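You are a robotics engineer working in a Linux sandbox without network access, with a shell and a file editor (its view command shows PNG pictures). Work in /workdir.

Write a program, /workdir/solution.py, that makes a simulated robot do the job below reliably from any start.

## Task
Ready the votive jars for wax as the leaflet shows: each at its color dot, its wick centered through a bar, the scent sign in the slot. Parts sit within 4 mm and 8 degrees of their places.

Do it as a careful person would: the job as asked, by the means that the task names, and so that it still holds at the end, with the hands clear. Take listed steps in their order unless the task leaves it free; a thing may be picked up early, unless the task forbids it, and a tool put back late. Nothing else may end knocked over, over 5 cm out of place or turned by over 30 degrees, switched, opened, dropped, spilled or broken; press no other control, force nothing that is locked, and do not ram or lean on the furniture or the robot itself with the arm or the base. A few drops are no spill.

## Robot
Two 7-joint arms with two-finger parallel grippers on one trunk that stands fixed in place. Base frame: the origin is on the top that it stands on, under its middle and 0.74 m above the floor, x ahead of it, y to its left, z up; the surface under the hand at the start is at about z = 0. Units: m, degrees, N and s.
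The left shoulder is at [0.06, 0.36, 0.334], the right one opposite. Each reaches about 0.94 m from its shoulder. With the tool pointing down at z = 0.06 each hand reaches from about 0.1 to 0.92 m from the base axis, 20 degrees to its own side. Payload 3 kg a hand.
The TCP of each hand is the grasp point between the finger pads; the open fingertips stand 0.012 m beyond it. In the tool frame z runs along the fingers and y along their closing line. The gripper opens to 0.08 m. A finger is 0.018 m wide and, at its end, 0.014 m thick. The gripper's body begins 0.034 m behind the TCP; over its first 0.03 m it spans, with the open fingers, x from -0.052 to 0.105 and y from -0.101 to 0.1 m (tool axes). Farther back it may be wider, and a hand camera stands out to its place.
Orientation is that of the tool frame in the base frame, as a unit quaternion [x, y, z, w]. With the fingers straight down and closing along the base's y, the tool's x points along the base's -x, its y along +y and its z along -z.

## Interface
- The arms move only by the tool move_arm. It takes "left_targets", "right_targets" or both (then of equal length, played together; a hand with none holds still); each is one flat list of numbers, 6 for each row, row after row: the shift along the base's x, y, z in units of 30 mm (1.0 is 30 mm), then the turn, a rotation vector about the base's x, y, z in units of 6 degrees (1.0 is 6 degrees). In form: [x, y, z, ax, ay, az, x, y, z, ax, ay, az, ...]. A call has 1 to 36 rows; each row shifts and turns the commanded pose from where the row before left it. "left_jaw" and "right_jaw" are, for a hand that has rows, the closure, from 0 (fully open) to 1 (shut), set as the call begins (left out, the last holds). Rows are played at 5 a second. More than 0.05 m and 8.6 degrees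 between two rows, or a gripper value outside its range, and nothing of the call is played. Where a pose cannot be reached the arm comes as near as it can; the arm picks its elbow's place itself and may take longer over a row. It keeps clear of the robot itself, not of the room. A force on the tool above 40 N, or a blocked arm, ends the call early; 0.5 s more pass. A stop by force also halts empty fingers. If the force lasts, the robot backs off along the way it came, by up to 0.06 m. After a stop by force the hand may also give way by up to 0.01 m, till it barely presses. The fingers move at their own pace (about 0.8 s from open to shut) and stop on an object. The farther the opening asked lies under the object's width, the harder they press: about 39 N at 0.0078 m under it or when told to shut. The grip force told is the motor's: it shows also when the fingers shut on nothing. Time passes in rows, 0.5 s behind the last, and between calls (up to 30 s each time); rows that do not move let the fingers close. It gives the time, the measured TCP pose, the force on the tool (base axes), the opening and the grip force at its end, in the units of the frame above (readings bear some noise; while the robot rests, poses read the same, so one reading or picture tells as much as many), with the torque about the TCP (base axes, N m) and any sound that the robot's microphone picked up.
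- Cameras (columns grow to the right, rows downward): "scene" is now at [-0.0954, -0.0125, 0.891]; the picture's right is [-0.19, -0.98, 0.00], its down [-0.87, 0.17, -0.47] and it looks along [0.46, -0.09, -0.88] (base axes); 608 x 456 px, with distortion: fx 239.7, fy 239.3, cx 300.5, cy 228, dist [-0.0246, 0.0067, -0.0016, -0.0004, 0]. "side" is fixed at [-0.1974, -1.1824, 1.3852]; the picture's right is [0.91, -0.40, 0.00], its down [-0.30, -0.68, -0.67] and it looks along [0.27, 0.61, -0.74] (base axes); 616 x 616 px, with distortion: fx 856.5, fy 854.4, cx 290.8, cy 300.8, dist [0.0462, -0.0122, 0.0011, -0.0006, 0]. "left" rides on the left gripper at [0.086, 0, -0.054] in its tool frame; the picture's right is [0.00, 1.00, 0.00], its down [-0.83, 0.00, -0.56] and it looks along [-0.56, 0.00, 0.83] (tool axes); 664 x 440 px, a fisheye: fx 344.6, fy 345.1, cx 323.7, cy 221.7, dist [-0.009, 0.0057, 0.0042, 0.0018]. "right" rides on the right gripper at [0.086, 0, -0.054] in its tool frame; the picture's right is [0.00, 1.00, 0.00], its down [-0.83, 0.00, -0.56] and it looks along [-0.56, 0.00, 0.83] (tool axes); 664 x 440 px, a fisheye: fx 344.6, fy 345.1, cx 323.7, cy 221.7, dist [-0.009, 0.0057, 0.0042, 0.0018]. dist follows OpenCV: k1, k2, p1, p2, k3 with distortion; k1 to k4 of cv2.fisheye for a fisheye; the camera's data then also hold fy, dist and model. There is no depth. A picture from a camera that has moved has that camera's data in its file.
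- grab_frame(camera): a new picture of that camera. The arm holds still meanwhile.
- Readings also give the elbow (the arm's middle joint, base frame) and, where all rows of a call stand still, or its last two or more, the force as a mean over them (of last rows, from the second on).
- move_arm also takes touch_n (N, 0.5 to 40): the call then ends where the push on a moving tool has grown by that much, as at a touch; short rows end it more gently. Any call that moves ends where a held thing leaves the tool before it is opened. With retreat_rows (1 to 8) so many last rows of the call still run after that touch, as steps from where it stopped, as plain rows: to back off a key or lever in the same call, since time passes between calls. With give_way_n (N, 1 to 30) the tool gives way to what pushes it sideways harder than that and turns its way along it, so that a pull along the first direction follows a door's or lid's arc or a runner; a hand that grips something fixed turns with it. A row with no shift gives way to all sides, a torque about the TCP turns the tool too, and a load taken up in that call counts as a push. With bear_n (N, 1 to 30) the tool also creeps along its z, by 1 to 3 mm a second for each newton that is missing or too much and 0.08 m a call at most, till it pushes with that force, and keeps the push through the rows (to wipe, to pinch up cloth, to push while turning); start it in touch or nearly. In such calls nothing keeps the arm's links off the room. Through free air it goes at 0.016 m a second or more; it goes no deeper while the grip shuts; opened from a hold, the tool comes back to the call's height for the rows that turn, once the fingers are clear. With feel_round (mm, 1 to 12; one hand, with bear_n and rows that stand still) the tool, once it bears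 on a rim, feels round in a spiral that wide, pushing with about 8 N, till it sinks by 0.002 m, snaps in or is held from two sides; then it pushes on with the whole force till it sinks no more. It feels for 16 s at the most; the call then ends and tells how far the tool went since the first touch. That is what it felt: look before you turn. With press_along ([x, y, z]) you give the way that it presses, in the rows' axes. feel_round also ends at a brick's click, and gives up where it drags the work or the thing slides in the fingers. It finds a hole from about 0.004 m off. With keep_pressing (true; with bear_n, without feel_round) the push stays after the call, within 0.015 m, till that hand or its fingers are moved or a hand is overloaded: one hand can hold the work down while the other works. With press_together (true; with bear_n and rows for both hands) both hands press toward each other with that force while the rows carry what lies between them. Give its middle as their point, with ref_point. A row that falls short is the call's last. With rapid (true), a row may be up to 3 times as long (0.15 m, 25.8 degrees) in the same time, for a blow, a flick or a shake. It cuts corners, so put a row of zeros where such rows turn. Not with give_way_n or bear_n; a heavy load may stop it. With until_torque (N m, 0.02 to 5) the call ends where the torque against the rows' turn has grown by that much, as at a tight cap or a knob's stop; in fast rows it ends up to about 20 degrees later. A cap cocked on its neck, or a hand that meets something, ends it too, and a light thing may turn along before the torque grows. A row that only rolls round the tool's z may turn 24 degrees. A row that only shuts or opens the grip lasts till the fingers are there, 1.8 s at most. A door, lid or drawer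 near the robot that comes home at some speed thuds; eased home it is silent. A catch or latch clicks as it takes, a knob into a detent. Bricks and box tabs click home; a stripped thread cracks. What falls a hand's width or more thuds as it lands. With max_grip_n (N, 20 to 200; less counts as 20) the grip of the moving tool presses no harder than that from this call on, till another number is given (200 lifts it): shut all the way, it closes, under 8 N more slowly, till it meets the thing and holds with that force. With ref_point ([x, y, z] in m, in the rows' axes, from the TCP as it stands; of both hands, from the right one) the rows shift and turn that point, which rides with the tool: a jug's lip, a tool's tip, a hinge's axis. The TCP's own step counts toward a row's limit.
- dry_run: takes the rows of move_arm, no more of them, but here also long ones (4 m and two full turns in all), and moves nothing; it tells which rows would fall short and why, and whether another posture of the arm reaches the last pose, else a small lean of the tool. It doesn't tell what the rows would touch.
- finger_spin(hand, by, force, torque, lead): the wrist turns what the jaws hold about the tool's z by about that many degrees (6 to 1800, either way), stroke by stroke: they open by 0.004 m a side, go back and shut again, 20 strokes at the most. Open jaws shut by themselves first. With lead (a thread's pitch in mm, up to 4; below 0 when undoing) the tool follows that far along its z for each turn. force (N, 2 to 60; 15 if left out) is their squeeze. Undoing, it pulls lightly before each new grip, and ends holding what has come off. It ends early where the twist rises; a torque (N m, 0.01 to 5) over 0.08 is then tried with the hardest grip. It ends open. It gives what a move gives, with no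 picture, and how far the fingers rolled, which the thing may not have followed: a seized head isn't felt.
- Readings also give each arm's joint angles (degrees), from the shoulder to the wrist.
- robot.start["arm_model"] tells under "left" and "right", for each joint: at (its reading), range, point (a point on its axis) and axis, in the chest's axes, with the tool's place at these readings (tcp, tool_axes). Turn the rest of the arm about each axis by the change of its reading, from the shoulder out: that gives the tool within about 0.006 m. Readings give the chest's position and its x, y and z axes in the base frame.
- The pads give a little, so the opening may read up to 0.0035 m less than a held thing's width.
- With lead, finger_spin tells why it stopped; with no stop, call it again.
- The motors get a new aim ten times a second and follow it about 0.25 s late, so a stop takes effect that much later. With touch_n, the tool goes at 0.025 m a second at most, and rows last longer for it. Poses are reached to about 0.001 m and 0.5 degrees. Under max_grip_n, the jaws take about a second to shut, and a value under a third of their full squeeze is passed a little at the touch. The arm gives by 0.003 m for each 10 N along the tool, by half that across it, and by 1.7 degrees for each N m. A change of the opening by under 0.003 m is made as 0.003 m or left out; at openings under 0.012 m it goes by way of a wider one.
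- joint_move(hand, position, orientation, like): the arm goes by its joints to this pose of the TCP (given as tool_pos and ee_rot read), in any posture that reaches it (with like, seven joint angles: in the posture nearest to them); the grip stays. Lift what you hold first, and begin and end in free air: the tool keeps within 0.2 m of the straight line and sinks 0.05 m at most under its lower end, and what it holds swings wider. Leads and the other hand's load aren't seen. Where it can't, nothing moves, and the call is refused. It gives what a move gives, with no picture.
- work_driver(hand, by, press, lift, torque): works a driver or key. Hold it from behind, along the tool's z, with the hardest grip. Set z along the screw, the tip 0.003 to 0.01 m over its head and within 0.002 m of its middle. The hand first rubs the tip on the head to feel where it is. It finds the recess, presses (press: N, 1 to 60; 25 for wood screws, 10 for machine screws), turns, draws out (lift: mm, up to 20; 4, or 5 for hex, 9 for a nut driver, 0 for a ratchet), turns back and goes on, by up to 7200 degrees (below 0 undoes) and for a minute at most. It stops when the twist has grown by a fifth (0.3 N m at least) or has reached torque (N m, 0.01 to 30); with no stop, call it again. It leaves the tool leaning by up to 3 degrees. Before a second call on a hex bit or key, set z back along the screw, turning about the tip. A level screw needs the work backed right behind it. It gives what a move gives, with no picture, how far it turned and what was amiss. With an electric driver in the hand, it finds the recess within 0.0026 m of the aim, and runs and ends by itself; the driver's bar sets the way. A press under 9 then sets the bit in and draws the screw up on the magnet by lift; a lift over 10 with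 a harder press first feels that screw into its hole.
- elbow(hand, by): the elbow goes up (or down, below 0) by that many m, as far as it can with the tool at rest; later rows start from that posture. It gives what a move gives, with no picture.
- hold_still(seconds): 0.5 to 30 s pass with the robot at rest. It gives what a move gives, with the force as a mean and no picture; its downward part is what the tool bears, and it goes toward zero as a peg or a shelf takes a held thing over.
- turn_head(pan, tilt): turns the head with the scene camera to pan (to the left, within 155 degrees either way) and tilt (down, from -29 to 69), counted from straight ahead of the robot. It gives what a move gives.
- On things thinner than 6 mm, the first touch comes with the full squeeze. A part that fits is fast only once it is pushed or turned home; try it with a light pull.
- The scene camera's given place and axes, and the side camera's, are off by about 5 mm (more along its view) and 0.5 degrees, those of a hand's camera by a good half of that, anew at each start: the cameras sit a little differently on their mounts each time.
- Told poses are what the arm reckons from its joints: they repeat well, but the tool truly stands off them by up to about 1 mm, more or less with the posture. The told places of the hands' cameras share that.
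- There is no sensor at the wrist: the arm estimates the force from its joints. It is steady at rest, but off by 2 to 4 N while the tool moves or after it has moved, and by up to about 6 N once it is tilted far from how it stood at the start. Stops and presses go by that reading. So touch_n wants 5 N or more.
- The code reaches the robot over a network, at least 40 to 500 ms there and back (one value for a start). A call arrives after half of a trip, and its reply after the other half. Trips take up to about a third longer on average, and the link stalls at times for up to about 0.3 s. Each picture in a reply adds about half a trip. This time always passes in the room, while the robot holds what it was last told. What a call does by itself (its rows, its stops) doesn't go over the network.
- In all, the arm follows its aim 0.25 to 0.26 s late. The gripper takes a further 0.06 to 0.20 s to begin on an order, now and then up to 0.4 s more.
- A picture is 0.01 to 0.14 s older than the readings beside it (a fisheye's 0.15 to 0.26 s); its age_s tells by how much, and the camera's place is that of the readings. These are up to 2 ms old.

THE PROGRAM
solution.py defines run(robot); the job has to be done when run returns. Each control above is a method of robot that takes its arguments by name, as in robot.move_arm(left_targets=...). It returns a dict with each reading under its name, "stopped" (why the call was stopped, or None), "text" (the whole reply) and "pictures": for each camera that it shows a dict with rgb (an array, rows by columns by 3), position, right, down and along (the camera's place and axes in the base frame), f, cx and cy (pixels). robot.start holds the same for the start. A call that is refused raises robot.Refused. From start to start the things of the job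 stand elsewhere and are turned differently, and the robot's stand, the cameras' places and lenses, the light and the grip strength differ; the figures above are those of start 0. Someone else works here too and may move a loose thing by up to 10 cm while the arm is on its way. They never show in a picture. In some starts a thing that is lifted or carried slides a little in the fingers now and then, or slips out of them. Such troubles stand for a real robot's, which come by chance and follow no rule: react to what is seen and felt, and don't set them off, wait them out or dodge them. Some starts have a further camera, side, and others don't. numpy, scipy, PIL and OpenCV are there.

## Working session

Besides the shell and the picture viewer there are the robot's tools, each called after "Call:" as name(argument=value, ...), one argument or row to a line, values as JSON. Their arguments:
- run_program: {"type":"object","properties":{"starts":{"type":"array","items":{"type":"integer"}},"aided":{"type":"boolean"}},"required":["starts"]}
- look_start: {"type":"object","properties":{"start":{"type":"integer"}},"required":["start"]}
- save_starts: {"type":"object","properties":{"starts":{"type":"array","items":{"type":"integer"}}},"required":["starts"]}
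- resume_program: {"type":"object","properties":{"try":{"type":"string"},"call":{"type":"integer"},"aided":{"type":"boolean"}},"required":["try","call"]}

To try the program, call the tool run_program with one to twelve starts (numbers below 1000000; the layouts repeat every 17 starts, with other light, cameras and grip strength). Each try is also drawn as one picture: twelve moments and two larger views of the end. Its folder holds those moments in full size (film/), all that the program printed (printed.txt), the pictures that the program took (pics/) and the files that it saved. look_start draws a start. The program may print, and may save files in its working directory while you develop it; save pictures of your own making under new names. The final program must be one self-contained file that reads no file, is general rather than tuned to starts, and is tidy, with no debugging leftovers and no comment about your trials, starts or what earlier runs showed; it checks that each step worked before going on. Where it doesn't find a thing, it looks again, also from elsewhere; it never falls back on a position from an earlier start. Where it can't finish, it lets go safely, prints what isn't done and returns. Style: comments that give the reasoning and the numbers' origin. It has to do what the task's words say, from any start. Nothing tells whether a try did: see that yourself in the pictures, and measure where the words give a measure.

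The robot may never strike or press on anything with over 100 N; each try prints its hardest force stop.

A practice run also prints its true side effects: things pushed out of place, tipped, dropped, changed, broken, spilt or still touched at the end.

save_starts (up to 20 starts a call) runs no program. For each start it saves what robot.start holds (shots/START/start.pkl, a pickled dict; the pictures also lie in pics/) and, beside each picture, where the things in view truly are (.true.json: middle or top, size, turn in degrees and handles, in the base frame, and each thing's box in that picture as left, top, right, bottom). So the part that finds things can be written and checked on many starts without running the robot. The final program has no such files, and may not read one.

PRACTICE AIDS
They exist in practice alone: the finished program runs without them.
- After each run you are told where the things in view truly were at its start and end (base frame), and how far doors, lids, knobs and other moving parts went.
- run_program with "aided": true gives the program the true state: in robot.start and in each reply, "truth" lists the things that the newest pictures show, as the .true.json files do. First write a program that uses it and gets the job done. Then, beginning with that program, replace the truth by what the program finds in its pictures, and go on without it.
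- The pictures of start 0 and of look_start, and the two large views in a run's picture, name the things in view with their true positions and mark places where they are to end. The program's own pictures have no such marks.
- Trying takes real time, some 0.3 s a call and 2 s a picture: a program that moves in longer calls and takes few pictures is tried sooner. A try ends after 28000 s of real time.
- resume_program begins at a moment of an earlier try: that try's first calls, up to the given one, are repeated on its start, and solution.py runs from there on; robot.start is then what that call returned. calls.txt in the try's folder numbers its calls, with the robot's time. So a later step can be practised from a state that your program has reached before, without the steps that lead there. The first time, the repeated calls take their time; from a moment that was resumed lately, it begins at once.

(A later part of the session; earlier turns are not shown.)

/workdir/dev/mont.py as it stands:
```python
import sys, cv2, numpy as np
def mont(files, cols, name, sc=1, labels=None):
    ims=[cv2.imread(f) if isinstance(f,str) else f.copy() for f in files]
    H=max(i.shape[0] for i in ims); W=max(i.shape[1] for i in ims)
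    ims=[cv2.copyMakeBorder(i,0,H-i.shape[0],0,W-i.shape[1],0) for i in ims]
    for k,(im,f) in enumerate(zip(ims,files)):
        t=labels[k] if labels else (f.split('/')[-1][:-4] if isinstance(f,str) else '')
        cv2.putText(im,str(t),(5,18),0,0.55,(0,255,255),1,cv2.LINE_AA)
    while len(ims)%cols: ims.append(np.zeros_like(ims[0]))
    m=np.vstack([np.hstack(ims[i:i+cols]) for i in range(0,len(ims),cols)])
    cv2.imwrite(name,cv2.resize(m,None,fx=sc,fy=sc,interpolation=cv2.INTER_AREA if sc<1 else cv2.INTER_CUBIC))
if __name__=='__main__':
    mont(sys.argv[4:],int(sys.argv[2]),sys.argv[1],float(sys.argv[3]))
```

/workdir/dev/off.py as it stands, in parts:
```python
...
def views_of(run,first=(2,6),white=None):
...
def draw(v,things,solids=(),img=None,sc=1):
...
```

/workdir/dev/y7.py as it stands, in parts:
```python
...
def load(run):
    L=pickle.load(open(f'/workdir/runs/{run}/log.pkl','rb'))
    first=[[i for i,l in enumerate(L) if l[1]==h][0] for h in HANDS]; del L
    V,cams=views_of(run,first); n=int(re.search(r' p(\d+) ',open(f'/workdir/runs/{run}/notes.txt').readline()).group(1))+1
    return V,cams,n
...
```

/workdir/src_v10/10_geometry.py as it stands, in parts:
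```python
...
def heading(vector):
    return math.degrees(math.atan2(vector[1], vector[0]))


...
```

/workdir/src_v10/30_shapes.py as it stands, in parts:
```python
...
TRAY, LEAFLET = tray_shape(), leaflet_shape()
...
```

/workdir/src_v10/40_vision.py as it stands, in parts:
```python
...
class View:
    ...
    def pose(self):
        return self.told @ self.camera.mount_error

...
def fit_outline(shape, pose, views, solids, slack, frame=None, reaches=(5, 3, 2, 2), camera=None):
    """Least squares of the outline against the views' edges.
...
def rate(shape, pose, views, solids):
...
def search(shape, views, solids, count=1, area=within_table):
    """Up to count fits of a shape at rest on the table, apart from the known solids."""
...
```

View /workdir/v/m.png

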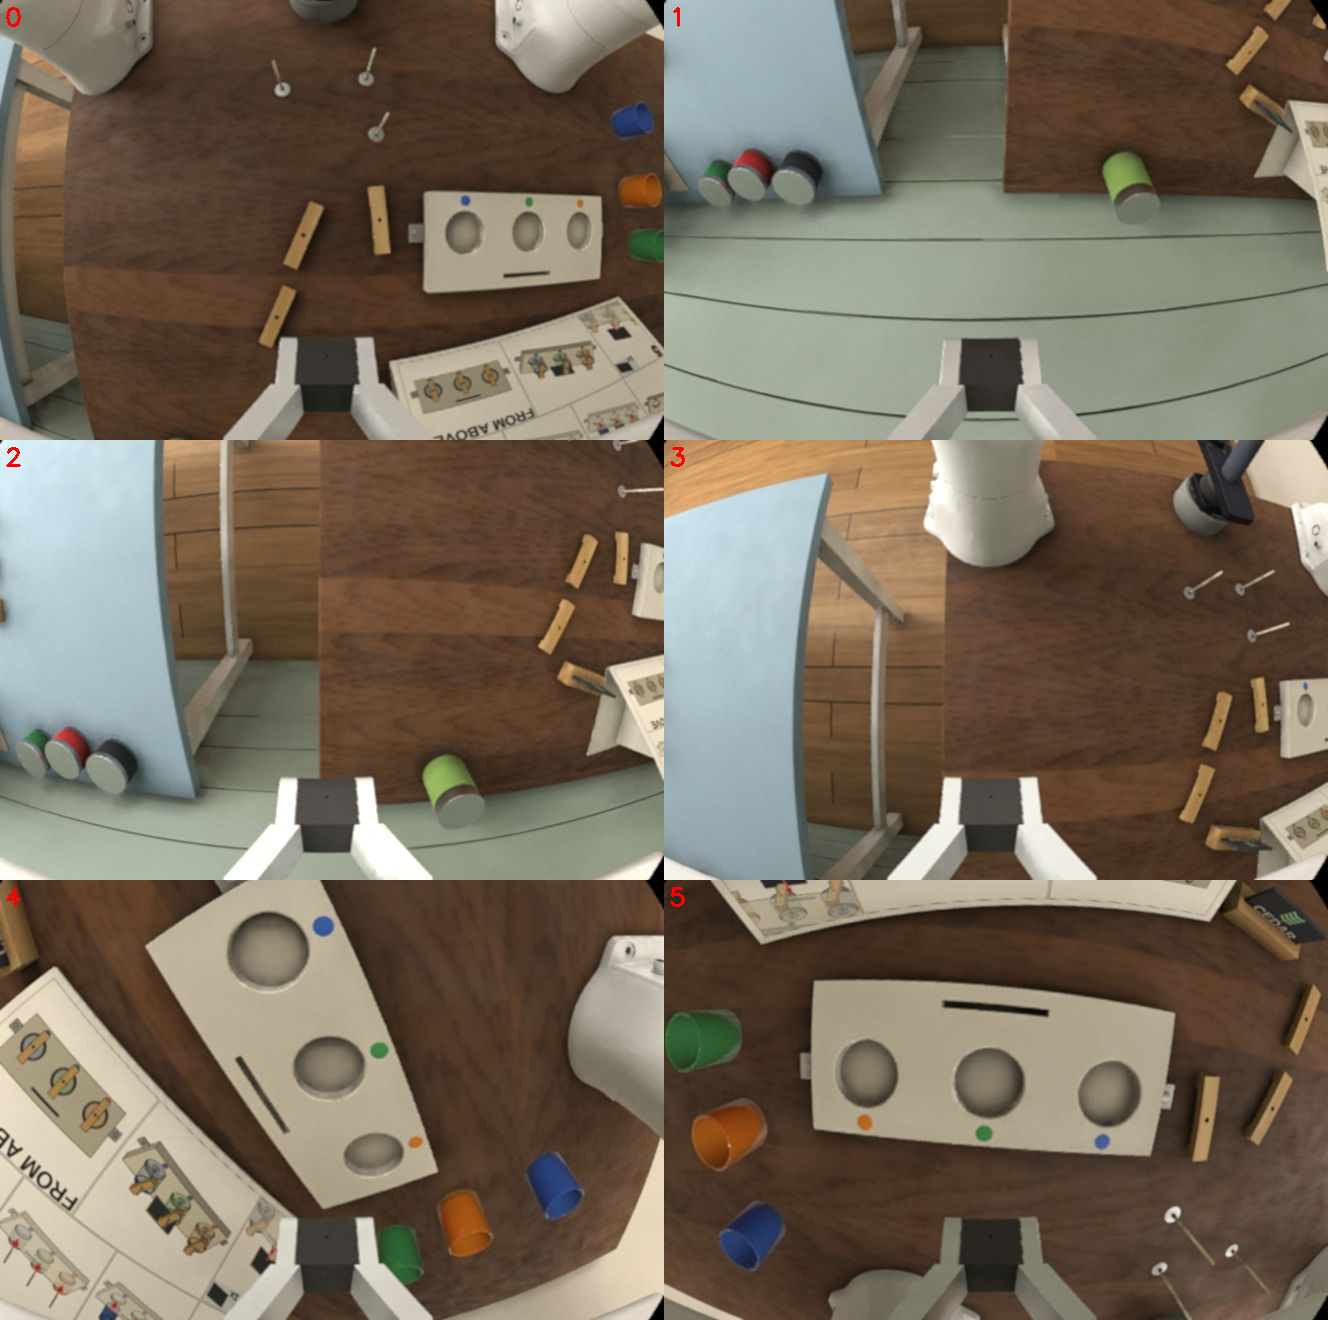

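```bash
cd /workdir/dev; cat > r1.py <<'EOF'
from off import *
import json
L=pickle.load(open('/workdir/runs/051_start216/log.pkl','rb'))[:6]
pickle.dump(L,open('/workdir/runs/051_start216/log6.pkl','wb'))
import os
os.makedirs('/workdir/runs/x216',exist_ok=True); pickle.dump(L,open('/workdir/runs/x216/log.pkl','wb'))
V,c=views_of('x216',first=(0,))
print(c['right'].white)
for t in V[0].r.get('truth',[]): print(t)
fits=[(i,fit) for i,v in enumerate(V[:4]) for fit in search(TRAY,[v],[])]
for i,f in fits: print(i,f.pose[:3,3],heading(f.pose[:3,0]),f[1:])
best=max([f for i,f in fits],key=evidence)
fit=fit_outline(TRAY,best.pose,V,[],np.array([.01,.01,1e-5,.05,.05,3]),reaches=(10,7,4,3,2,2),camera=c['right'])
print(fit.pose[:3,3],heading(fit.pose[:3,0]),fit[1:]); print(c['right'].mount_error, Rotation.from_matrix(c['right'].mount_error[:3,:3]).as_rotvec(degrees=True))
for v in V: print(rate(TRAY,fit.pose,[v],[])[1:])
cv2.imwrite('/workdir/v/m.png',np.vstack([np.hstack([draw(V[i],[(TRAY,fit.pose)]) for i in r]) for r in ((0,3),(4,5))]))
EOF
python3 r1.py
```

```text
[174. 164. 142.]
{'name': 'amber votive jar', 'centre': [0.285, 0.526, 0.031], 'size': [0.054, 0.054, 0.062], 'yaw': 2.0, 'tilt': 0, 'foot_top_z': [0.0, 0.062]}
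{'name': 'tabbed wick', 'centre': [0.22, 0.068, 0.045], 'size': [0.02, 0.02, 0.09], 'yaw': -110.0, 'tilt': 0, 'foot_top_z': [0.0, 0.09]}
{'name': 'wick bar', 'centre': [0.332, 0.069, 0.007], 'size': [0.084, 0.018, 0.014], 'yaw': 5.0, 'tilt': 0, 'foot_top_z': [0.0, 0.014]}
{'name': 'green votive jar', 'centre': [0.375, 0.553, 0.031], 'size': [0.054, 0.054, 0.062], 'yaw': 69.0, 'tilt': 0, 'foot_top_z': [0.0, 0.062]}
{'name': 'tabbed wick', 'centre': [0.142, 0.057, 0.045], 'size': [0.02, 0.02, 0.09], 'yaw': -91.0, 'tilt': 0, 'foot_top_z': [0.0, 0.09]}
{'name': 'wick bar', 'centre': [0.351, -0.026, 0.007], 'size': [0.084, 0.018, 0.014], 'yaw': -24.0, 'tilt': 0, 'foot_top_z': [0.0, 0.014]}
{'name': 'blue votive jar', 'centre': [0.165, 0.523, 0.031], 'size': [0.054, 0.054, 0.062], 'yaw': 14.0, 'tilt': 0, 'foot_top_z': [0.0, 0.062]}
{'name': 'tabbed wick', 'centre': [0.157, -0.056, 0.045], 'size': [0.02, 0.02, 0.09], 'yaw': -56.0, 'tilt': 0, 'foot_top_z': [0.0, 0.09]}
{'name': 'wick bar', 'centre': [0.455, -0.061, 0.007], 'size': [0.084, 0.018, 0.014], 'yaw': 156.0, 'tilt': 0, 'foot_top_z': [0.0, 0.014]}
{'name': 'scent sign', 'centre': [0.54, 0.018, 0.038], 'size': [0.08, 0.005, 0.06], 'yaw': -105.0, 'tilt': 0, 'foot_top_z': [0.008, 0.068]}
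{'name': 'sign block', 'centre': [0.54, 0.018, 0.013], 'size': [0.094, 0.032, 0.026], 'yaw': -105.0, 'tilt': 0, 'foot_top_z': [0.0, 0.026]}
0 [0.354 0.281 0.   ] 0.22484359854131442 (np.float64(1.0), np.float32(0.9607176), 178)
[ 0.35  0.28 -0.  ] -0.003791870796502827 (np.float64(0.9950738916256158), np.float32(0.9667552), 609)
[[ 1.    -0.003 -0.    -0.   ]
 [ 0.003  1.     0.    -0.005]
 [ 0.    -0.     1.     0.002]
 [ 0.     0.     0.     1.   ]] [-0.009 -0.015  0.157]
(np.float64(1.0), np.float32(0.9657012), 178)
(np.float64(0.0), np.float32(0.0), 0)
(np.float64(1.0), np.float32(0.8239262), 12)
(np.float64(1.0), np.float32(0.92632383), 44)
(np.float64(1.0), np.float32(0.97960573), 181)
(np.float64(0.9845360824742269), np.float32(0.9737374), 194)
```

View /workdir/v/m.png

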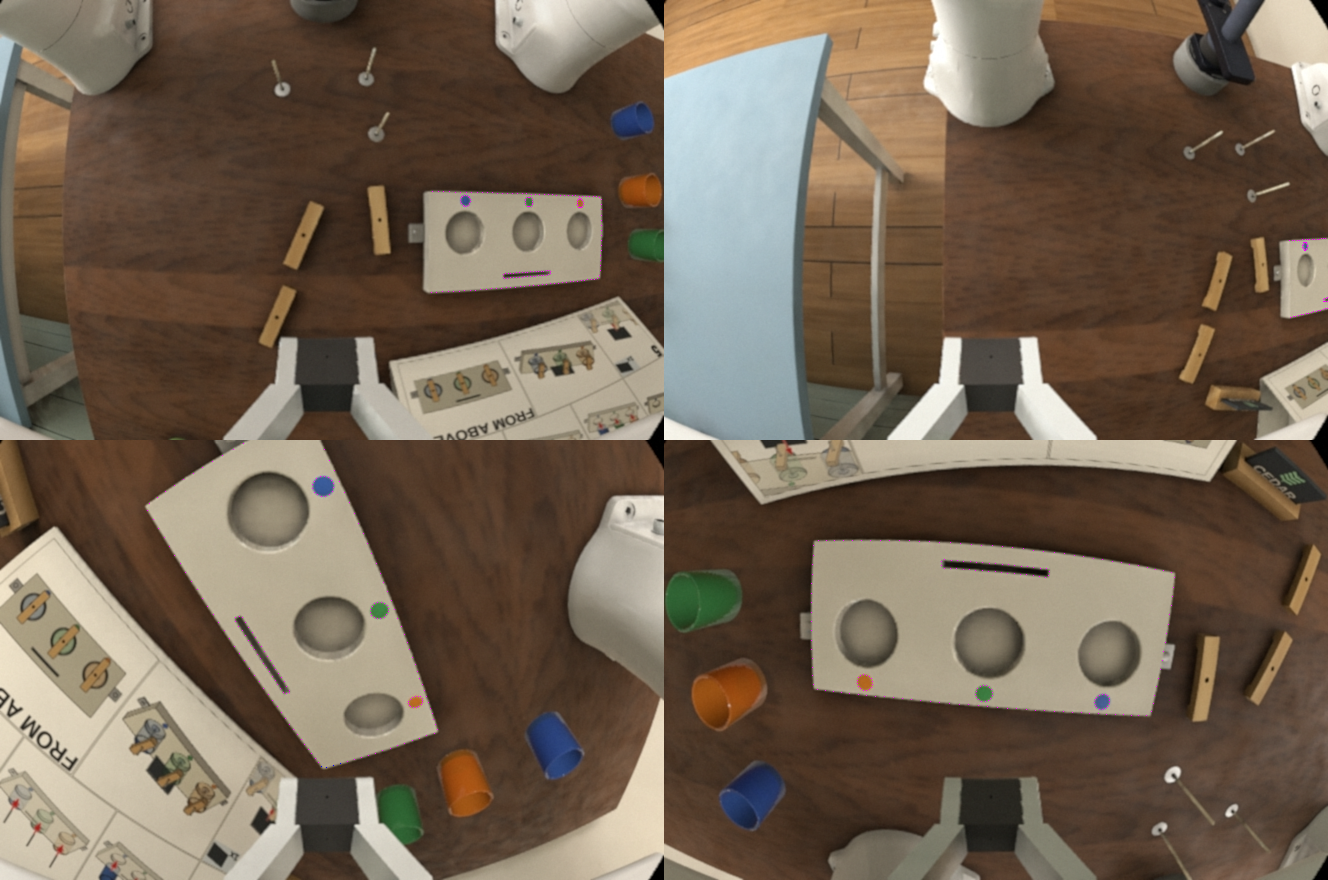

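```bash
cd /workdir; cat src/50_arm.py; cat dev/spy.py dev/e7.py dev/build.sh
```

```text
# ----------------------------------------------------------------------------
# Moving an arm
# ----------------------------------------------------------------------------

class Trouble(Exception):
    """A step did not work; the message tells what was seen or felt."""


class NoWay(Trouble):
    """No free way was found; the hand has touched nothing."""


TRAVEL_GAP = 0.016      # kept from everything in free air: pose errors and cut corners
ROW_LENGTH, ROW_TURN = 0.04, 8.0        # a row may have 0.05 m and 8.6 degrees
HOVER = 0.05            # this far back from a grip, the fingertips are clear of the thing
PARTS_HEIGHT = 0.12     # no part reaches higher, even a wick that stands on the tray
TOUCH = 9               # N: well over the 2 to 4 N by which the force of a moving arm is off
SHIFT_UNIT, TURN_UNIT, MOST_ROWS = 0.03, 6.0, 36


def rows_between(poses):
    shifts = np.diff(poses[:, :3, 3], axis=0) / SHIFT_UNIT
    turns = Rotation.from_matrix(poses[1:, :3, :3] @ poses[:-1, :3, :3].transpose(0, 2, 1))
    return np.hstack([shifts, turns.as_rotvec(degrees=True) / TURN_UNIT])


def straight(start, goal, step):
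    """Poses on the straight line, both ends included."""
    distance, angle = apart(start, goal)
    shares = np.linspace(0, 1, 1 + max(1, math.ceil(max(distance / step, angle / ROW_TURN))))
    spin = Rotation.from_matrix(goal[:3, :3] @ start[:3, :3].T).as_rotvec()
    poses = np.tile(start, (len(shares), 1, 1))
    poses[:, :3, :3] = Rotation.from_rotvec(np.outer(shares, spin)).as_matrix() @ start[:3, :3]
    poses[:, :3, 3] += np.outer(shares, goal[:3, 3] - start[:3, 3])
    return poses


class Arm:
    def __init__(self, bench, hand):
        self.bench, self.hand = bench, hand
        start = bench.robot.start
        self.model = ArmModel(start["arm_model"][hand], start["chest position"])
        self.pose = shift(*self.model.chest) @ self.model.tool
        self.mount = inverse(self.pose) @ camera_pose(start["pictures"][hand])
        self.camera = Camera()
        self.load, self.grip = None, None   # what is held, and its pose in the tool frame
        self.width, self.source = 0.0, None     # the width held, and where the load stood
        self.way_out = None                 # from among things, the pose in free air
        self.at_rest = True
        self.parked_solids = []

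    def reading(self, name):
        return self.bench.readings[f"{self.hand}_{name}"]

    @property
    def angles(self):
        return np.array(self.reading("joint angles"))

    @property
    def opening(self):
        return self.reading("opening")

    def holds(self):
        """The pads give a little, and empty fingers read about 0."""
        return max(self.width - 0.0035, 0.001) < self.opening < self.width + 0.002

    def own_solids(self):
        return self.model.links(self.angles) + placed(HAND_BODY + fingers(self.opening), self.pose)

    def carried(self):
        load = placed(self.load.shape.solids, self.grip) if self.load else []
        return HAND_BODY + fingers(self.opening) + load

    def judge(self, poses, carried, obstacles, enough=0.03):
        """Ease and least gap of arm, hand and load at each pose."""
        ease, gaps = self.model.room(poses, obstacles, enough)
        hand = clearance(poses, carried, obstacles + self.model.pedestal, enough)
        return ease, np.minimum(gaps, hand)

    def grade(self, poses, opening, obstacles, rise, planning=True):
        """What it costs to work at each pose: infinite where it can't be done.

        An empty hand comes and goes along its fingers; a load goes straight up or down by rise.
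        A plan keeps some room in reserve, since a thing is never held just as planned.
        """
        # Fingers at most 80 degrees from straight down, closing within 28 degrees of level.
        down, least_ease, least_gap = (0.17, 0.05, 0.003) if planning else (0.07, -0.1, 0.0005)
        costs = np.where((-poses[:, 2, 2] > down) & (np.abs(poses[:, 2, 1]) < 0.47), 0, np.inf)
        for up, back in ((0, 0), (0, HOVER), (rise, 0), (0, HOVER / 2), (rise / 2, 0)):
            index = np.flatnonzero(np.isfinite(costs))
            if not len(index):
                break
            trial = shift(z=up) @ poses[index] @ shift(z=-back)
            ease, gaps = self.judge(trial, HAND_BODY, obstacles, 0.02)
            tips = clearance(trial, fingers(opening), obstacles, 0.005)
            cost = (1.5 * (1 - ease) ** 2 + 2.5 * (1 - gaps / 0.02) ** 2
                    + 0.5 * (1 - tips / 0.005) ** 2)
            cost[(ease < least_ease) | (gaps < least_gap) | (tips < least_gap - 0.0023)] = np.inf
            costs[index] = np.maximum(costs[index], cost)
        return costs

    # Ways are planned in (radius, azimuth, height, yaw against the azimuth, pitch, roll)
    # about the shoulder. A line in these goes round the pedestal and winds no joint up.

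    def _polar(self, pose):
        x, y, z, yaw, pitch, roll = states_of(pose)[0]
        offset = (x, y) - self.model.shoulder[:2]
        azimuth = heading(offset)
        return np.array([norm(offset), azimuth, z, wrap(yaw - azimuth), pitch, roll])

    def _poses(self, polar):
        radius, azimuth, z, yaw, pitch, roll = np.atleast_2d(polar).T
        x = self.model.shoulder[0] + radius * np.cos(np.radians(azimuth))
        y = self.model.shoulder[1] + radius * np.sin(np.radians(azimuth))
        return tool_poses(np.stack([x, y, z, yaw + azimuth, pitch, roll], 1))

    @staticmethod
    def _extent(a, b):
        """Upper bounds of the tool's travel and turn between polar states."""
        step = b - a
        arc = np.maximum(a[..., 0], b[..., 0]) * np.radians(step[..., 1])
        return (np.sqrt(step[..., 0] ** 2 + arc ** 2 + step[..., 2] ** 2),
                np.hypot(step[..., 1] + step[..., 3], step[..., 4]) + np.abs(step[..., 5]))

    def _leg(self, a, b, step, angle):
        travel, turning = self._extent(a, b)
        return self._poses(np.linspace(a, b, 1 + max(1, math.ceil(max(travel / step,
                                                                      turning / angle)))))

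    def route(self, start, goal, carried, obstacles):
        """The shortest free chain of polar states over a few likely ones, or None."""
        ends = np.array([self._polar(start), self._polar(goal)])
        nodes = list(ends)
        for height in (0.07, 0.11, 0.15, 0.2, 0.27, 0.36, 0.46):
            for radius, azimuth, z, yaw, pitch, roll in ends:
                if height > z - 0.02:
                    nodes += [(radius, azimuth, height, yaw, pitch, roll),
                              (np.clip(radius, 0.36, 0.5), azimuth, height, yaw, pitch / 2, 0)]
            middle = ends.mean(0)
            nodes += [(radius, middle[1], height, middle[3], middle[4], 0)
                      for radius in (0.28, 0.38, 0.5)]
        nodes = np.array(nodes, float)
        end_poses = self._poses(ends)
        end_ease, end_gaps = self.judge(end_poses, carried, obstacles)
        if end_ease[1] < -0.1 or end_gaps[1] < 0:
            return None

        def is_free(poses):
            # Either end may be tighter than free air; the demand grows away from it.
            away = norm(poses[:, None, :3, 3] - end_poses[:, :3, 3])
            ease, gaps = self.judge(poses, carried, obstacles, TRAVEL_GAP)
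            return ((gaps >= np.minimum(TRAVEL_GAP, (end_gaps - 0.002 + away / 8).min(1)))
                    & (ease >= np.minimum(0.1, (end_ease - 0.1 + away).min(1))))

        nodes = np.vstack([ends, nodes[2:][is_free(self._poses(nodes[2:]))]])
        travel, turning = self._extent(nodes[:, None], nodes[None])
        costs = np.hypot(travel, turning * ROW_LENGTH / ROW_TURN / 2) + 0.02
        proven = set()
        for _ in range(120):
            totals, before = dijkstra(costs, indices=0, return_predecessors=True)
            if np.isinf(totals[1]):
                break
            chain = [1]
            while chain[0]:
                chain.insert(0, before[chain[0]])
            for leg in zip(chain, chain[1:]):
                if leg not in proven and not is_free(self._leg(*nodes[list(leg)], 0.015, 6)).all():
                    costs[leg] = costs[leg[::-1]] = np.inf
                    break
                proven.add(leg)
            else:
                return nodes[chain]
        return None

    def reaches(self, poses):
        """Asks the robot whether it could follow these poses from where it stands."""
        keep = np.unique(np.linspace(0, len(poses) - 1, MOST_ROWS).round().astype(int))
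        rows = rows_between(np.concatenate([[self.pose], poses[keep]]))
        reply = self.bench.robot.dry_run(**{f"{self.hand}_targets": rows.ravel().tolist()})
        return not any("fall short" in key for key in reply)

    def order(self, control, **arguments):
        """Has the robot move this arm; returns why it stopped early, if it did."""
        self.bench.readings, self.at_rest = control(**arguments), False
        self.pose = pose_of(self.reading("tool_pos"),
                            Rotation.from_quat(self.reading("ee_rot")).as_matrix())
        return self.bench.readings["stopped"]

    def play(self, rows, **options):
        for first in range(0, len(rows), MOST_ROWS):
            part = {f"{self.hand}_targets": np.ravel(rows[first:first + MOST_ROWS]).tolist()}
            stopped = self.order(self.bench.robot.move_arm, **part, **options)
            if stopped:
                return stopped
        return None

    def unwind(self):
        """Brings the elbow back up, in steps so small that the tool stays within 5 mm."""
        place = dict(position=self.pose[:3, 3].tolist(),
                     orientation=Rotation.from_matrix(self.pose[:3, :3]).as_quat().tolist())
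        with contextlib.suppress(self.bench.robot.Refused):
            for _ in range(6):
                like = self.model.unwound(self.angles)
                note('unwind', self.hand, self.angles, round(self.model.winding(self.angles), 2), np.round(like, 1), np.array(self.reading('tool_pos')))
                if (self.model.winding(like) > self.model.winding(self.angles) - 0.2
                        or self.order(self.bench.robot.joint_move, hand=self.hand,
                                      like=like.tolist(), **place)):
                    break

    def slide(self, goal, step=0.02, **options):
        """Goes straight to a pose; returns why it stopped early, if it did."""
        return self.play(rows_between(straight(self.pose, goal, step)), **options)

    def feel_down(self, poses):
        """Goes gently through poses till something stops it; tells whether nothing did."""
        for pose in poses:
            stopped = self.slide(pose, 0.002, touch_n=TOUCH)
            note('down', np.round((self.pose - poses[-1])[:3, 3] * 1000, 1), stopped and stopped[:20], self.reading('wrist_force'))
            # A call that ends just short of the touch force leaves the arm bent by 2 to 3 mm.
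            if stopped or (self.pose - pose)[2, 3] > 0.002:
                return False
        return True

    def come_out(self):
        if self.way_out is not None:
            self.slide(self.way_out, 0.012)
            self.way_out = None

    def rise_clear(self):
        """Goes straight up till the hand is above anything that may stand on the table."""
        self.come_out()
        lowest = min(apply(self.pose @ solid.pose, solid.samples)[:, 2].min() - solid.pad
                     for solid in self.carried())
        if lowest < PARTS_HEIGHT + TRAVEL_GAP:
            self.slide(shift(z=PARTS_HEIGHT + TRAVEL_GAP - lowest) @ self.pose)

    def stretch(self, poses):
        """How many of the poses the arm can follow before it has to be unwound."""
        postures = itertools.accumulate(poses, self.model.follow, initial=self.angles)
        allowed = max(1, self.model.winding(self.angles) + 0.5)
        return sum(1 for _ in itertools.takewhile(
            lambda angles: self.model.winding(angles) < allowed, postures)) - 1

    def travel(self, goal, opening=None):
        """Goes to a pose through free air, with the empty fingers going to an opening."""
        self.come_out()
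        carried = self.carried() + (fingers(opening) if opening is not None else [])
        chain = self.route(self.pose, goal, carried, self.bench.obstacles(self))
        if chain is None:
            raise NoWay(f"the {self.hand} hand has no free way")
        # Each leg repeats the pose before it: that row of rest keeps the corner sharp.
        step = ROW_LENGTH * (0.7 if self.load else 1)
        poses = np.concatenate([self._leg(a, b, step, ROW_TURN) for a, b in zip(chain, chain[1:])])
        ahead, stopped = poses[1:], None
        while len(ahead) and not stopped:
            if self.stretch(ahead) < len(ahead):
                self.unwind()
            part, ahead = np.split(ahead, [max(3, self.stretch(ahead))])
            if not self.reaches(part):
                raise NoWay(f"the {self.hand} arm would fall short")
            stopped = self.play(rows_between(np.concatenate([[self.pose], part])),
                                **({} if opening is None else self.jaw(opening)))
        distance, angle = apart(self.pose, goal)
        # A call also stops where the load is lost; the hand then stays above where it fell.
        if stopped and (not self.load or self.holds()):
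            self.back_off(poses[:len(poses) - len(ahead)])
        if stopped or distance > 0.008 or angle > 3:
            raise Trouble(f"the {self.hand} hand ended {1000 * distance:.0f} mm and "
                          f"{angle:.0f} degrees off its goal ({stopped or 'no stop'})")

    def back_off(self, poses):
        """Goes back along a way that something unknown has barred, and shuns that place."""
        index = norm(np.array([apart(pose, self.pose) for pose in poses])
                     / (ROW_LENGTH, ROW_TURN)).argmin()
        place = cylinder(0.03, (-0.1, 0)).at(poses[min(index + 1, len(poses) - 1)])
        for pose in poses[:index][::-1][:3]:
            self.slide(pose)
        if clearance(self.pose[None], self.carried(), [place], 0.01)[0] > 0:
            self.bench.shunned.append(place)

    def jaw(self, opening):
        return {f"{self.hand}_jaw": float(np.clip(1 - opening / FULL_OPENING, 0, 1))}

    def set_fingers(self, opening, **options):
        """The rows of rest cover the gripper's delay and its slow, force-limited closing."""
        self.play(np.zeros((7 if opening == 0 else 3, 6)), **self.jaw(opening), **options)

    def look(self):
        """A picture at rest. It is up to 0.26 s old, and the arm as much behind its aim."""
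        if not self.at_rest:
            self.bench.readings = self.bench.robot.hold_still(seconds=0.5)
            self.at_rest = True
        picture = self.bench.robot.grab_frame(camera=self.hand)["pictures"][self.hand]
        # The camera's axes are told more finely than the tool's. Its place is up to 2 mm off
        # along the base's axes, which no fit of the mount makes up for; the tool's place is not.
        self.pose = pose_of(self.reading("tool_pos"),
                            (camera_pose(picture) @ inverse(self.mount))[:3, :3])
        other = self.bench.other(self)
        screens = placed(HAND_BODY[:3] + fingers(self.opening), self.pose, 0.001)
        screens += self.model.links(self.angles)
        screens += placed(other.own_solids(), np.eye(4), 0.002)
        screens += placed(self.model.pedestal + other.model.pedestal + HEAD_POST, np.eye(4), 0.006)
        return View(picture, self.pose @ self.mount, self.camera, screens)

    def pose_to_see(self, point, distance, yaw, pitch):
        """The tool's pose that shows a point in the open upper part of the picture."""
        pose = tool_poses((0, 0, 0, yaw, pitch, 0))[0]
        seen = apply(pose @ self.mount, distance * unit(np.array([0, -0.1, 1])))
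        return shift(*point - seen) @ pose

    @property
    def parking_pose(self):
        """High in front of the shoulder, so that the other arm passes below."""
        return tool_poses((*self.model.shoulder[:2] + (0.30, 0), 0.52, 0, 30, 0))[0]

    @property
    def is_parked(self):
        return apart(self.pose, self.parking_pose)[0] < 0.02

    def park(self):
        if not self.is_parked:
            self.travel(self.parking_pose)
        self.parked_solids = self.own_solids()


import pickle, time
class Spy:
    def __init__(s, robot): s.r=robot; s.start=robot.start; s.log=[]; s.last=robot.start; s.truth=[]; s.tag=''; s.calls=0; s.held=None; s.Refused=robot.Refused
    def watch(s,h):
        arm=JOB.bench.arms[HANDS.index(h)]
        if not arm.load: s.held=None; return
        key=KEYS.get(arm.load.shape.name,arm.load.shape.name.split()[0]); T=[t for t in s.truth if key in t['name']]
        if not T: note('TRUE load not in view'); return
        t=min(T,key=lambda t:norm(arm.pose[:3,3]-t['centre'])); q=apply(inverse(arm.pose),np.array(t['centre']))
        if s.held is not None and norm(q-s.held)>0.0018: note('TRUE slide',key,np.round(arm.pose[:3,:3]@(q-s.held)*1000,1),'tilt',t['tilt'],'at',np.array(t['centre']))
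        s.held=q
    def __getattr__(s, name):
        f=getattr(s.r,name)
        def g(**kw):
            r=f(**kw); s.calls+=1
            if name=='grab_frame':
                s.truth=r.get('truth') or []
                s.log.append((s.tag,kw['camera'],r['pictures'][kw['camera']],dict({k:v for k,v in s.last.items() if k not in('pictures','text')},truth=s.truth)))
                s.watch(kw['camera'])
            elif name!='dry_run': s.last=r
            return r
        return g
KEYS={'wick':'tabbed','bar':'wick bar','sign':'scent sign','oil tin':'tin','wax box':'soy','sign block':'block'}
def true_err(truth,shape,pose):
    key=KEYS.get(shape.name,shape.name.split()[0]); T=[t for t in truth if key in t['name']]
    if not T: return '(no truth)'
    c=apply(pose,(0.0965,0,.133) if shape is LEAFLET else (0,0,0.007) if shape is BAR else shape.middle); t=min(T,key=lambda t:norm(c-t['centre']))
    return f"err{np.round((c-t['centre'])*1000,1)}"+('' if shape.is_round else f" y{wrap(heading(pose[:3,0])-t['yaw'],90):.1f}")+f" t{angle_between(pose[:3,2],UP):.0f}/{t['tilt']}"
SPY=None; NOTES=[]
def fmt(x):
    if isinstance(x,Thing): return x.shape.name+' '+true_err(SPY.truth,x.shape,x.pose)
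    if isinstance(x,Fit): return f's{x.sharp:.2f}c{x.colour:.2f}n{x.points}'
    if isinstance(x,np.ndarray) and x.shape==(4,4): return str(np.round(np.r_[x[:3,3]*1000,Rotation.from_matrix(x[:3,:3]).as_rotvec(degrees=True)],1))
    if isinstance(x,np.ndarray): return str(np.round(x,4))
    return str(x)
def note(*a):
    NOTES.append(f"[{SPY.calls} p{len(SPY.log)-1} {SPY.last['clock']:.0f}s cpu{time.process_time():.0f}] "+' '.join(fmt(x) for x in a).replace('  ',' ').replace('  ',' '))
    SPY.tag=str(a[0])
def run(robot):
    global SPY,JOB
    np.set_printoptions(suppress=True,linewidth=200)
    SPY=Spy(robot); JOB=job=Job(SPY)
    try:
        try: job.work()
        except Trouble as e: note('TROUBLE final',e)
        note('END',[s.name for s in job.open_seats()])
        job.stand_clear()
    finally:
        open('notes.txt','w').write('\n'.join(NOTES)+'\n')
        pickle.dump(SPY.log,open('log.pkl','wb'))
#!/bin/bash
cd /workdir; cat src/*.py dev/spy.py dev/e7.py > solution.py; python3 -c "import solution"
```

Call:
save_starts(
  starts=[216,301],
)

```text
shots/216: start.pkl, pics/000_scene.true.json, pics/000_right.true.json, pics/000_left.true.json, pics/000_side.true.json
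shots/301: start.pkl, pics/000_scene.true.json, pics/000_right.true.json, pics/000_left.true.json, pics/000_side.true.json
```

```bash
cd /workdir; cat src/10_geometry.py src/20_robot_shape.py; ls shots
```

```text
"""Readies three votive jars for wax: jars, wicks, bars and the scent sign, in the leaflet's order.

The hands' cameras survey the table and are trued up on the tray. Each part is found by its colour
and located by fitting its outline to edges. One move at a time is then planned against solids
that stand for the robot and the room. A part is looked at before it is gripped, in the fingers,
and after it is put down; what has been moved or has fallen is sought anew and the plan is redone.
"""

import collections
import contextlib
import copy
import functools
import itertools
import math

import cv2
import numpy as np
from scipy.sparse.csgraph import dijkstra
from scipy.spatial.transform import Rotation


# ----------------------------------------------------------------------------
# Poses and solids. A pose is a 4 x 4 matrix; lengths are in m, angles in degrees.
# ----------------------------------------------------------------------------

def pose_of(position=(0, 0, 0), axes=np.eye(3)):
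    pose = np.eye(4)
    pose[:3, :3], pose[:3, 3] = axes, position
    return pose


def shift(x=0.0, y=0.0, z=0.0):
    return pose_of((x, y, z))


def turn(axis, degrees):
    return pose_of(axes=Rotation.from_euler(axis, degrees, degrees=True).as_matrix())


def nudge(step):
    """The pose for a shift (first three numbers) and a rotation vector in radians."""
    return pose_of(step[:3], cv2.Rodrigues(np.array(step[3:6], float))[0])


def inverse(pose):
    return np.linalg.inv(pose)


def apply(pose, points):
    """Points through one pose, or through each of a stack of poses."""
    points = np.asarray(points, float)
    if pose.ndim == 2:
        return points @ pose[:3, :3].T + pose[:3, 3]
    return points @ pose[:, :3, :3].transpose(0, 2, 1) + pose[:, None, :3, 3]


def norm(vectors):
    return np.sqrt(np.einsum("...i,...i", vectors, vectors))


def unit(vectors):
    return vectors / (norm(vectors)[..., None] + 1e-12)


def wrap(degrees, period=360):
    return (degrees + period / 2) % period - period / 2


def heading(vector):
    return math.degrees(math.atan2(vector[1], vector[0]))


def angle_between(a, b):
    return math.degrees(math.acos(np.clip(unit(a) @ unit(b), -1, 1)))


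def apart(a, b):
    """Distance and angle between two poses."""
    cosine = (np.trace(a[:3, :3].T @ b[:3, :3]) - 1) / 2
    return norm(a[:3, 3] - b[:3, 3]), math.degrees(math.acos(np.clip(cosine, -1, 1)))


def ring(count):
    """Unit vectors round the z axis."""
    angles = np.arange(count) * 2 * np.pi / count
    return np.stack([np.cos(angles), np.sin(angles), 0 * angles], 1)


class Solid:
    """A box, or with is_round a cylinder along z, grown all round by pad."""

    def __init__(self, pose, half, is_round=False, pad=0.0, samples=None):
        self.pose, self.half = pose, np.array(half, float)
        self.is_round, self.pad = is_round, pad
        self.radius = norm(self.half[1:] if is_round else self.half) + pad
        self.samples = self._edge_samples() if samples is None else samples

    def _edge_samples(self):
        # Convex bodies first meet with an edge or a corner, so edge points stand
        # for the whole. Walls and table need none: the hand's own edges meet them.
        if self.half.max() > 0.5:
            return np.zeros((0, 3))
        ticks = [np.linspace(-h, h, 1 + math.ceil(2 * h / 0.008)) for h in self.half]
        if self.is_round:
            rim = ring(max(1, round(2 * np.pi * self.half[0] / 0.008))) * self.half
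            return np.vstack([rim + (0, 0, z) for z in (-self.half[2], self.half[2])]
                             + [[(0, 0, z) for z in ticks[2]]])
        grid = np.stack(np.meshgrid(*ticks), -1).reshape(-1, 3)
        return grid[(np.abs(grid) >= self.half - 1e-9).sum(1) >= 2]

    def at(self, pose, pad=0.0):
        return Solid(pose @ self.pose, self.half, self.is_round, self.pad + pad, self.samples)

    def local_distance(self, points):
        x, y, z = np.moveaxis(points, -1, 0)
        if self.is_round:
            overs = [np.sqrt(x * x + y * y) - self.half[0], np.abs(z) - self.half[2]]
        else:
            overs = [np.abs(along) - half for along, half in zip((x, y, z), self.half)]
        outside = np.sqrt(sum(np.maximum(over, 0) ** 2 for over in overs))
        return outside + np.minimum(functools.reduce(np.maximum, overs), 0) - self.pad

    def distance(self, points):
        """Signed distance of points from the surface."""
        return self.local_distance((points - self.pose[:3, 3]) @ self.pose[:3, :3])

    def blocks(self, eye, points):
        """Whether the solid lies on the line from the eye to each point."""
        start = (eye - self.pose[:3, 3]) @ self.pose[:3, :3]
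        rays = (points - eye) @ self.pose[:3, :3] + 1e-12
        half = np.maximum(self.half + self.pad, 0)
        crossings = np.stack([(-half - start) / rays, (half - start) / rays])
        enter, leave = crossings.min(0).max(1), crossings.max(0).min(1)
        if self.is_round:
            square = (rays[:, :2] ** 2).sum(1)
            nearest = -rays[:, :2] @ start[:2] / square
            chord = nearest ** 2 - (start[:2] @ start[:2] - half[0] ** 2) / square
            root = np.sqrt(np.maximum(chord, 0))
            enter, leave = np.maximum(enter, nearest - root), np.minimum(leave, nearest + root)
        return np.maximum(enter, 0) < np.minimum(leave, 1)


def box(xs, ys, zs):
    low, high = np.sort([xs, ys, zs], axis=1).T
    return Solid(shift(*(low + high) / 2), (high - low) / 2)


def cylinder(radius, zs):
    return Solid(shift(z=sum(zs) / 2), (radius, radius, abs(zs[1] - zs[0]) / 2), True)


def capsule(start, end, radius):
    start, end = np.array(start, float), np.array(end, float)
    along = unit(end - start)
    across = unit(np.cross(along, np.eye(3)[np.argmin(np.abs(along))]))
    axes = np.stack([across, np.cross(along, across), along], 1)
    return Solid(pose_of((start + end) / 2, axes), (0, 0, norm(end - start) / 2), True, radius)


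def placed(solids, pose, pad=0.0):
    return [solid.at(pose, pad) for solid in solids]


def hidden_from(eye, points, solids):
    result = np.zeros(len(points), bool)
    centres = np.reshape([solid.pose[:3, 3] for solid in solids], (-1, 3)) - eye
    aside = norm(centres) ** 2 - (unit(points - eye) @ centres.T).max(0, initial=0) ** 2
    for solid, square in zip(solids, aside):
        if square < (solid.radius + abs(solid.pad)) ** 2:
            result |= solid.blocks(eye, points)
    return result


def clearance(poses, carried, obstacles, enough):
    """For each pose, the gap (told up to enough) between carried solids and obstacles."""
    gaps = np.full(len(poses), enough)
    extent = max(norm(solid.pose[:3, 3]) + solid.radius for solid in carried) + enough
    obstacles = [each for each in obstacles if (each.distance(poses[:, :3, 3]) < extent).any()]
    for solid in carried:
        frames = poses @ solid.pose
        for obstacle in obstacles:
            near = np.flatnonzero(obstacle.distance(frames[:, :3, 3]) - solid.radius < gaps)
            near = near[gaps[near] > -0.01]
            if not len(near):
                continue
            relative = inverse(obstacle.pose) @ frames[near]
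            gap = obstacle.local_distance(apply(relative, solid.samples)).min(1) - solid.pad
            if len(obstacle.samples):
                theirs = (obstacle.samples - relative[:, None, :3, 3]) @ relative[:, :3, :3]
                gap = np.minimum(gap, solid.local_distance(theirs).min(1) - obstacle.pad)
            gaps[near] = np.minimum(gaps[near], gap)
    return gaps


# ----------------------------------------------------------------------------
# The robot's shape and reach
# ----------------------------------------------------------------------------

HANDS = ("left", "right")
FULL_OPENING = 0.08
FINGERTIP = 0.012                       # beyond the TCP
TOOL_DOWN = np.diag([-1.0, 1.0, -1.0])  # fingers down, closing along the base's y
# The hand camera's nominal mount: it looks 34 degrees off the fingers' direction.
CAMERA_MOUNT = shift(0.086, 0, -0.054) @ turn("y", -34.2) @ turn("z", 90)

# Outlines within the given envelope of the gripper, as one hand's camera shows the other.
HAND_BODY = [
    box((-0.020, 0.020), (-0.094, 0.094), (-0.042, -0.034)),
    box((-0.025, 0.025), (-0.102, 0.102), (-0.062, -0.040)),
    box((-0.032, 0.032), (-0.102, 0.102), (-0.105, -0.060)),
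    box((-0.053, -0.020), (-0.018, 0.018), (-0.090, -0.039)),   # block on its back
    box((0.070, 0.110), (-0.015, 0.015), (-0.088, -0.043)),     # camera
    box((0.030, 0.080), (-0.010, 0.010), (-0.100, -0.062)),     # camera bracket
    capsule((0, 0, -0.135), (0, 0, -0.252), 0.052),             # last link
]
FINGER = [box((-0.009, 0.009), (0, 0.014), (-0.006, FINGERTIP)),
          box((-0.010, 0.010), (0.002, 0.020), (-0.016, -0.006)),
          box((-0.0105, 0.0105), (0.006, 0.027), (-0.034, -0.016))]
# The head's post: its foot, the plate on that, and the pole that leans back.
HEAD_POST = [cylinder(0.05, (0, 0.09)), box((-0.10, 0.08), (-0.028, 0.028), (0.085, 0.115)),
             capsule((-0.01, 0, 0.1), (-0.165, 0, 0.85), 0.028)]


def fingers(opening):
    return [solid.at(turn("z", side) @ shift(y=opening / 2))
            for solid in FINGER for side in (0, 180)]


def share_in_view(points, opening):
    """The share of these points (tool frame) that the hand's camera sees past the fingers."""
    local = apply(inverse(CAMERA_MOUNT), points)
    # The picture reaches 36 degrees above and below the camera's axis.
    inside = np.abs(local[:, 1]) < 0.72 * local[:, 2]
    screens = placed(fingers(opening), np.eye(4), 0.002)
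    return np.mean(inside & ~hidden_from(CAMERA_MOUNT[:3, 3], points, screens))


def tool_poses(states):
    """Poses from rows of (x, y, z, yaw, pitch, roll).

    All angles zero is fingers down with the camera toward the robot. Pitch turns
    about the closing line; above zero it lifts the camera over the fingertips.
    """
    states = np.atleast_2d(states)
    poses = np.tile(np.eye(4), (len(states), 1, 1))
    angles = states[:, 3:] * (1, 1, -1)
    poses[:, :3, :3] = Rotation.from_euler("ZYX", angles, degrees=True).as_matrix() @ TOOL_DOWN
    poses[:, :3, 3] = states[:, :3]
    return poses


def states_of(poses):
    poses = poses.reshape(-1, 4, 4)
    angles = Rotation.from_matrix(poses[:, :3, :3] @ TOOL_DOWN).as_euler("ZYX", degrees=True)
    return np.hstack([poses[:, :3, 3], angles * (1, 1, -1)])


class ArmModel:
    """Where an arm's links are: as its joints read, or for a planned pose of the tool."""

    # From the joints' places in arm_model: shoulder to elbow, elbow to wrist, and
    # the last joint's offset from the wrist, beside and along the tool.
    UPPER, FORE, BESIDE, ALONG = 0.3266, 0.3928, 0.088, 0.207
    # The elbow's range leaves 0.213 to 0.719 m between shoulder and wrist.
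    SPAN = (0.232, 0.695)

    def __init__(self, model, chest):
        self.model, self.chest = model, np.array(chest)
        self.shoulder = self.chest + model["point"][1]
        self.tool = pose_of(model["tcp"],
                            Rotation.from_matrix(np.array(model["tool_axes"]).T).as_matrix())
        # The last joint's range, as a turn of the tool against the arm's plane.
        sense = -np.array(model["axis"][6]) @ np.array(model["tool_axes"][2])
        low, high = np.sort(np.sign(sense) * np.array(model["range"][6]))
        self.twist_range = max(low + 12, -170), min(high - 12, 170)
        foot = shift(*self.shoulder[:2])
        self.pedestal = placed([cylinder(0.074, (0, 0.06)), cylinder(0.062, (0.06, 0.30)),
                                box((-0.155, 0.01), (-0.095, 0.095), (0, 0.10))], foot)
        # The shoulder turns with the arm; its x points the way that the arm reaches.
        self.shoulder_solids = [capsule((0, -0.065, 0), (0, 0.065, 0), 0.066),
                                capsule((0, -0.035, -0.07), (0, 0.035, -0.07), 0.062)]

    def chain(self, angles):
        """At these joint readings: the tool's pose, a point on each joint's axis, and the axes."""
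        pose, points, axes = shift(*self.chest), [], []
        for angle, at, point, axis in zip(angles, self.model["at"], self.model["point"],
                                          self.model["axis"]):
            points.append(apply(pose, point))
            axes.append(pose[:3, :3] @ axis)
            spin = nudge(np.r_[0, 0, 0, np.radians(angle - at) * np.array(axis)])
            pose = pose @ shift(*point) @ spin @ shift(*-np.array(point))
        return pose @ self.tool, np.array(points), np.array(axes)

    def jacobian(self, angles):
        tool, points, axes = self.chain(angles)
        return np.hstack([np.cross(axes, tool[:3, 3] - points), axes]).T

    def follow(self, angles, pose):
        """The joint angles at a pose nearby. Like the robot, it moves the joints least."""
        for _ in range(2):
            tool = self.chain(angles)[0]
            miss = np.r_[(pose - tool)[:3, 3],
                         Rotation.from_matrix(pose[:3, :3] @ tool[:3, :3].T).as_rotvec()]
            angles = angles + np.degrees(np.linalg.pinv(self.jacobian(angles), 0.005) @ miss)
        return angles

    def winding(self, angles):
        """How far the arm has crept from the elbow-up posture; 1 is as much as plans allow for.

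        That is the elbow 0.07 m aside, or the upper arm rolled half way to flipping over.
        """
        _, points, _ = self.chain(angles)
        aside = np.cross(unit((points[4] - points[1]) * (1, 1, 0)), points[3] - points[1])[2]
        return max(abs(aside) / 0.07, abs(angles[2]) / 45)

    def unwound(self, angles):
        """The least wound posture for the same pose of the tool, within 16 degrees a joint."""
        pose, idle = self.chain(angles)[0], np.linalg.svd(self.jacobian(angles))[2][-1]
        return min((self.follow(angles + step * idle / np.abs(idle).max(), pose)
                    for step in range(-16, 17, 4)), key=self.winding)

    def links(self, angles):
        """Solids round the links from shoulder to wrist at these joint readings."""
        _, points, axes = self.chain(angles)
        solids = [capsule(points[i] - 0.065 * axes[i], points[i] + 0.065 * axes[i], 0.064)
                  for i in (1, 3, 5)]
        return solids + [capsule(points[1], points[2], 0.068), capsule(points[2], points[3], 0.068),
                         capsule(points[3], points[5], 0.075),
                         capsule(points[1] - (0, 0, 0.07), points[1], 0.09)]

    def posture(self, poses):
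        """The elbow-up posture that the arm is kept in, for each of a stack of tool poses."""
        along = poses[:, :3, 2]
        joint = poses[:, :3, 3] - self.ALONG * along - self.shoulder
        fore = unit(joint * (1, 1, 0)) + (0, 0, -0.6)
        for _ in range(12):
            # The wrist's offset lies in the plane of the forearm and the tool.
            beside = unit(fore - along * (fore * along).sum(1, keepdims=True))
            wrist = joint - self.BESIDE * beside
            span = norm(wrist)
            outward = unit(wrist * (1, 1, 0))
            cosine = (self.UPPER ** 2 + span ** 2 - self.FORE ** 2) / (2 * self.UPPER * span)
            rise = np.arcsin(wrist[:, 2] / span) + np.arccos(np.clip(cosine, -1, 1))
            elbow = self.UPPER * (outward * np.cos(rise)[:, None]
                                  + np.outer(np.sin(rise), (0, 0, 1)))
            # The forearm's own axis passes 12 degrees above the line from the elbow.
            slope = np.arctan2((wrist - elbow)[:, 2], ((wrist - elbow) * outward).sum(1)) - 0.212
            fore = outward * np.cos(slope)[:, None] + np.outer(np.sin(slope), (0, 0, 1))
        sideways = np.cross((0, 0, 1), outward)
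        hinge = np.cross(beside, along)
        bend = np.degrees(np.arccos(np.clip((fore * along).sum(1), -1, 1)))
        roll = np.degrees(np.arccos(np.clip((hinge * sideways).sum(1), -1, 1)))
        twist = np.degrees(np.arctan2((beside * poses[:, :3, 1]).sum(1) * -1,
                                      (beside * poses[:, :3, 0]).sum(1) * -1))
        # Ease: 0 at a limit, 1 well inside all of them. A straight wrist is singular.
        ease = np.minimum.reduce([
            (span - self.SPAN[0]) / 0.05, (self.SPAN[1] - span) / 0.05, (bend - 18) / 15,
            (135 - bend) / 20, (115 - roll) / 35, (norm(wrist[:, :2]) - 0.12) / 0.06,
            (twist - self.twist_range[0]) / 25, (self.twist_range[1] - twist) / 25])
        balls = [(wrist + side * hinge, 0.056) for side in (-0.06, 0, 0.06)]
        balls += [(wrist + (elbow - wrist) * share, 0.07) for share in (0.25, 0.5, 0.75)]
        balls += [(elbow + side * sideways, 0.066) for side in (-0.065, 0.065)]
        return dict(ease=np.minimum(ease, 1), outward=outward, sideways=sideways,
                    centres=np.stack([c for c, _ in balls], 1) + self.shoulder,
                    radii=np.array([r for _, r in balls]))

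    def room(self, poses, obstacles, enough):
        """The ease of each pose, and the arm's gap from obstacles and its own pedestal."""
        posture = self.posture(poses)
        gaps = np.full(len(poses), enough)
        for obstacle in obstacles + self.pedestal:
            gaps = np.minimum(gaps, (obstacle.distance(posture["centres"])
                                     - posture["radii"]).min(1))
        frames = np.tile(shift(*self.shoulder), (len(poses), 1, 1))
        frames[:, :3, 0], frames[:, :3, 1] = posture["outward"], posture["sideways"]
        own = clearance(inverse(frames) @ poses, HAND_BODY, self.shoulder_solids, enough)
        return posture["ease"], np.minimum(gaps, own)
0
1
10
106
107
11
12
13
14
15
16
17
2
216
3
301
4
5
51
6
68
69
7
70
71
72
73
74
75
76
77
78
79
8
80
81
82
83
84
85
9
```

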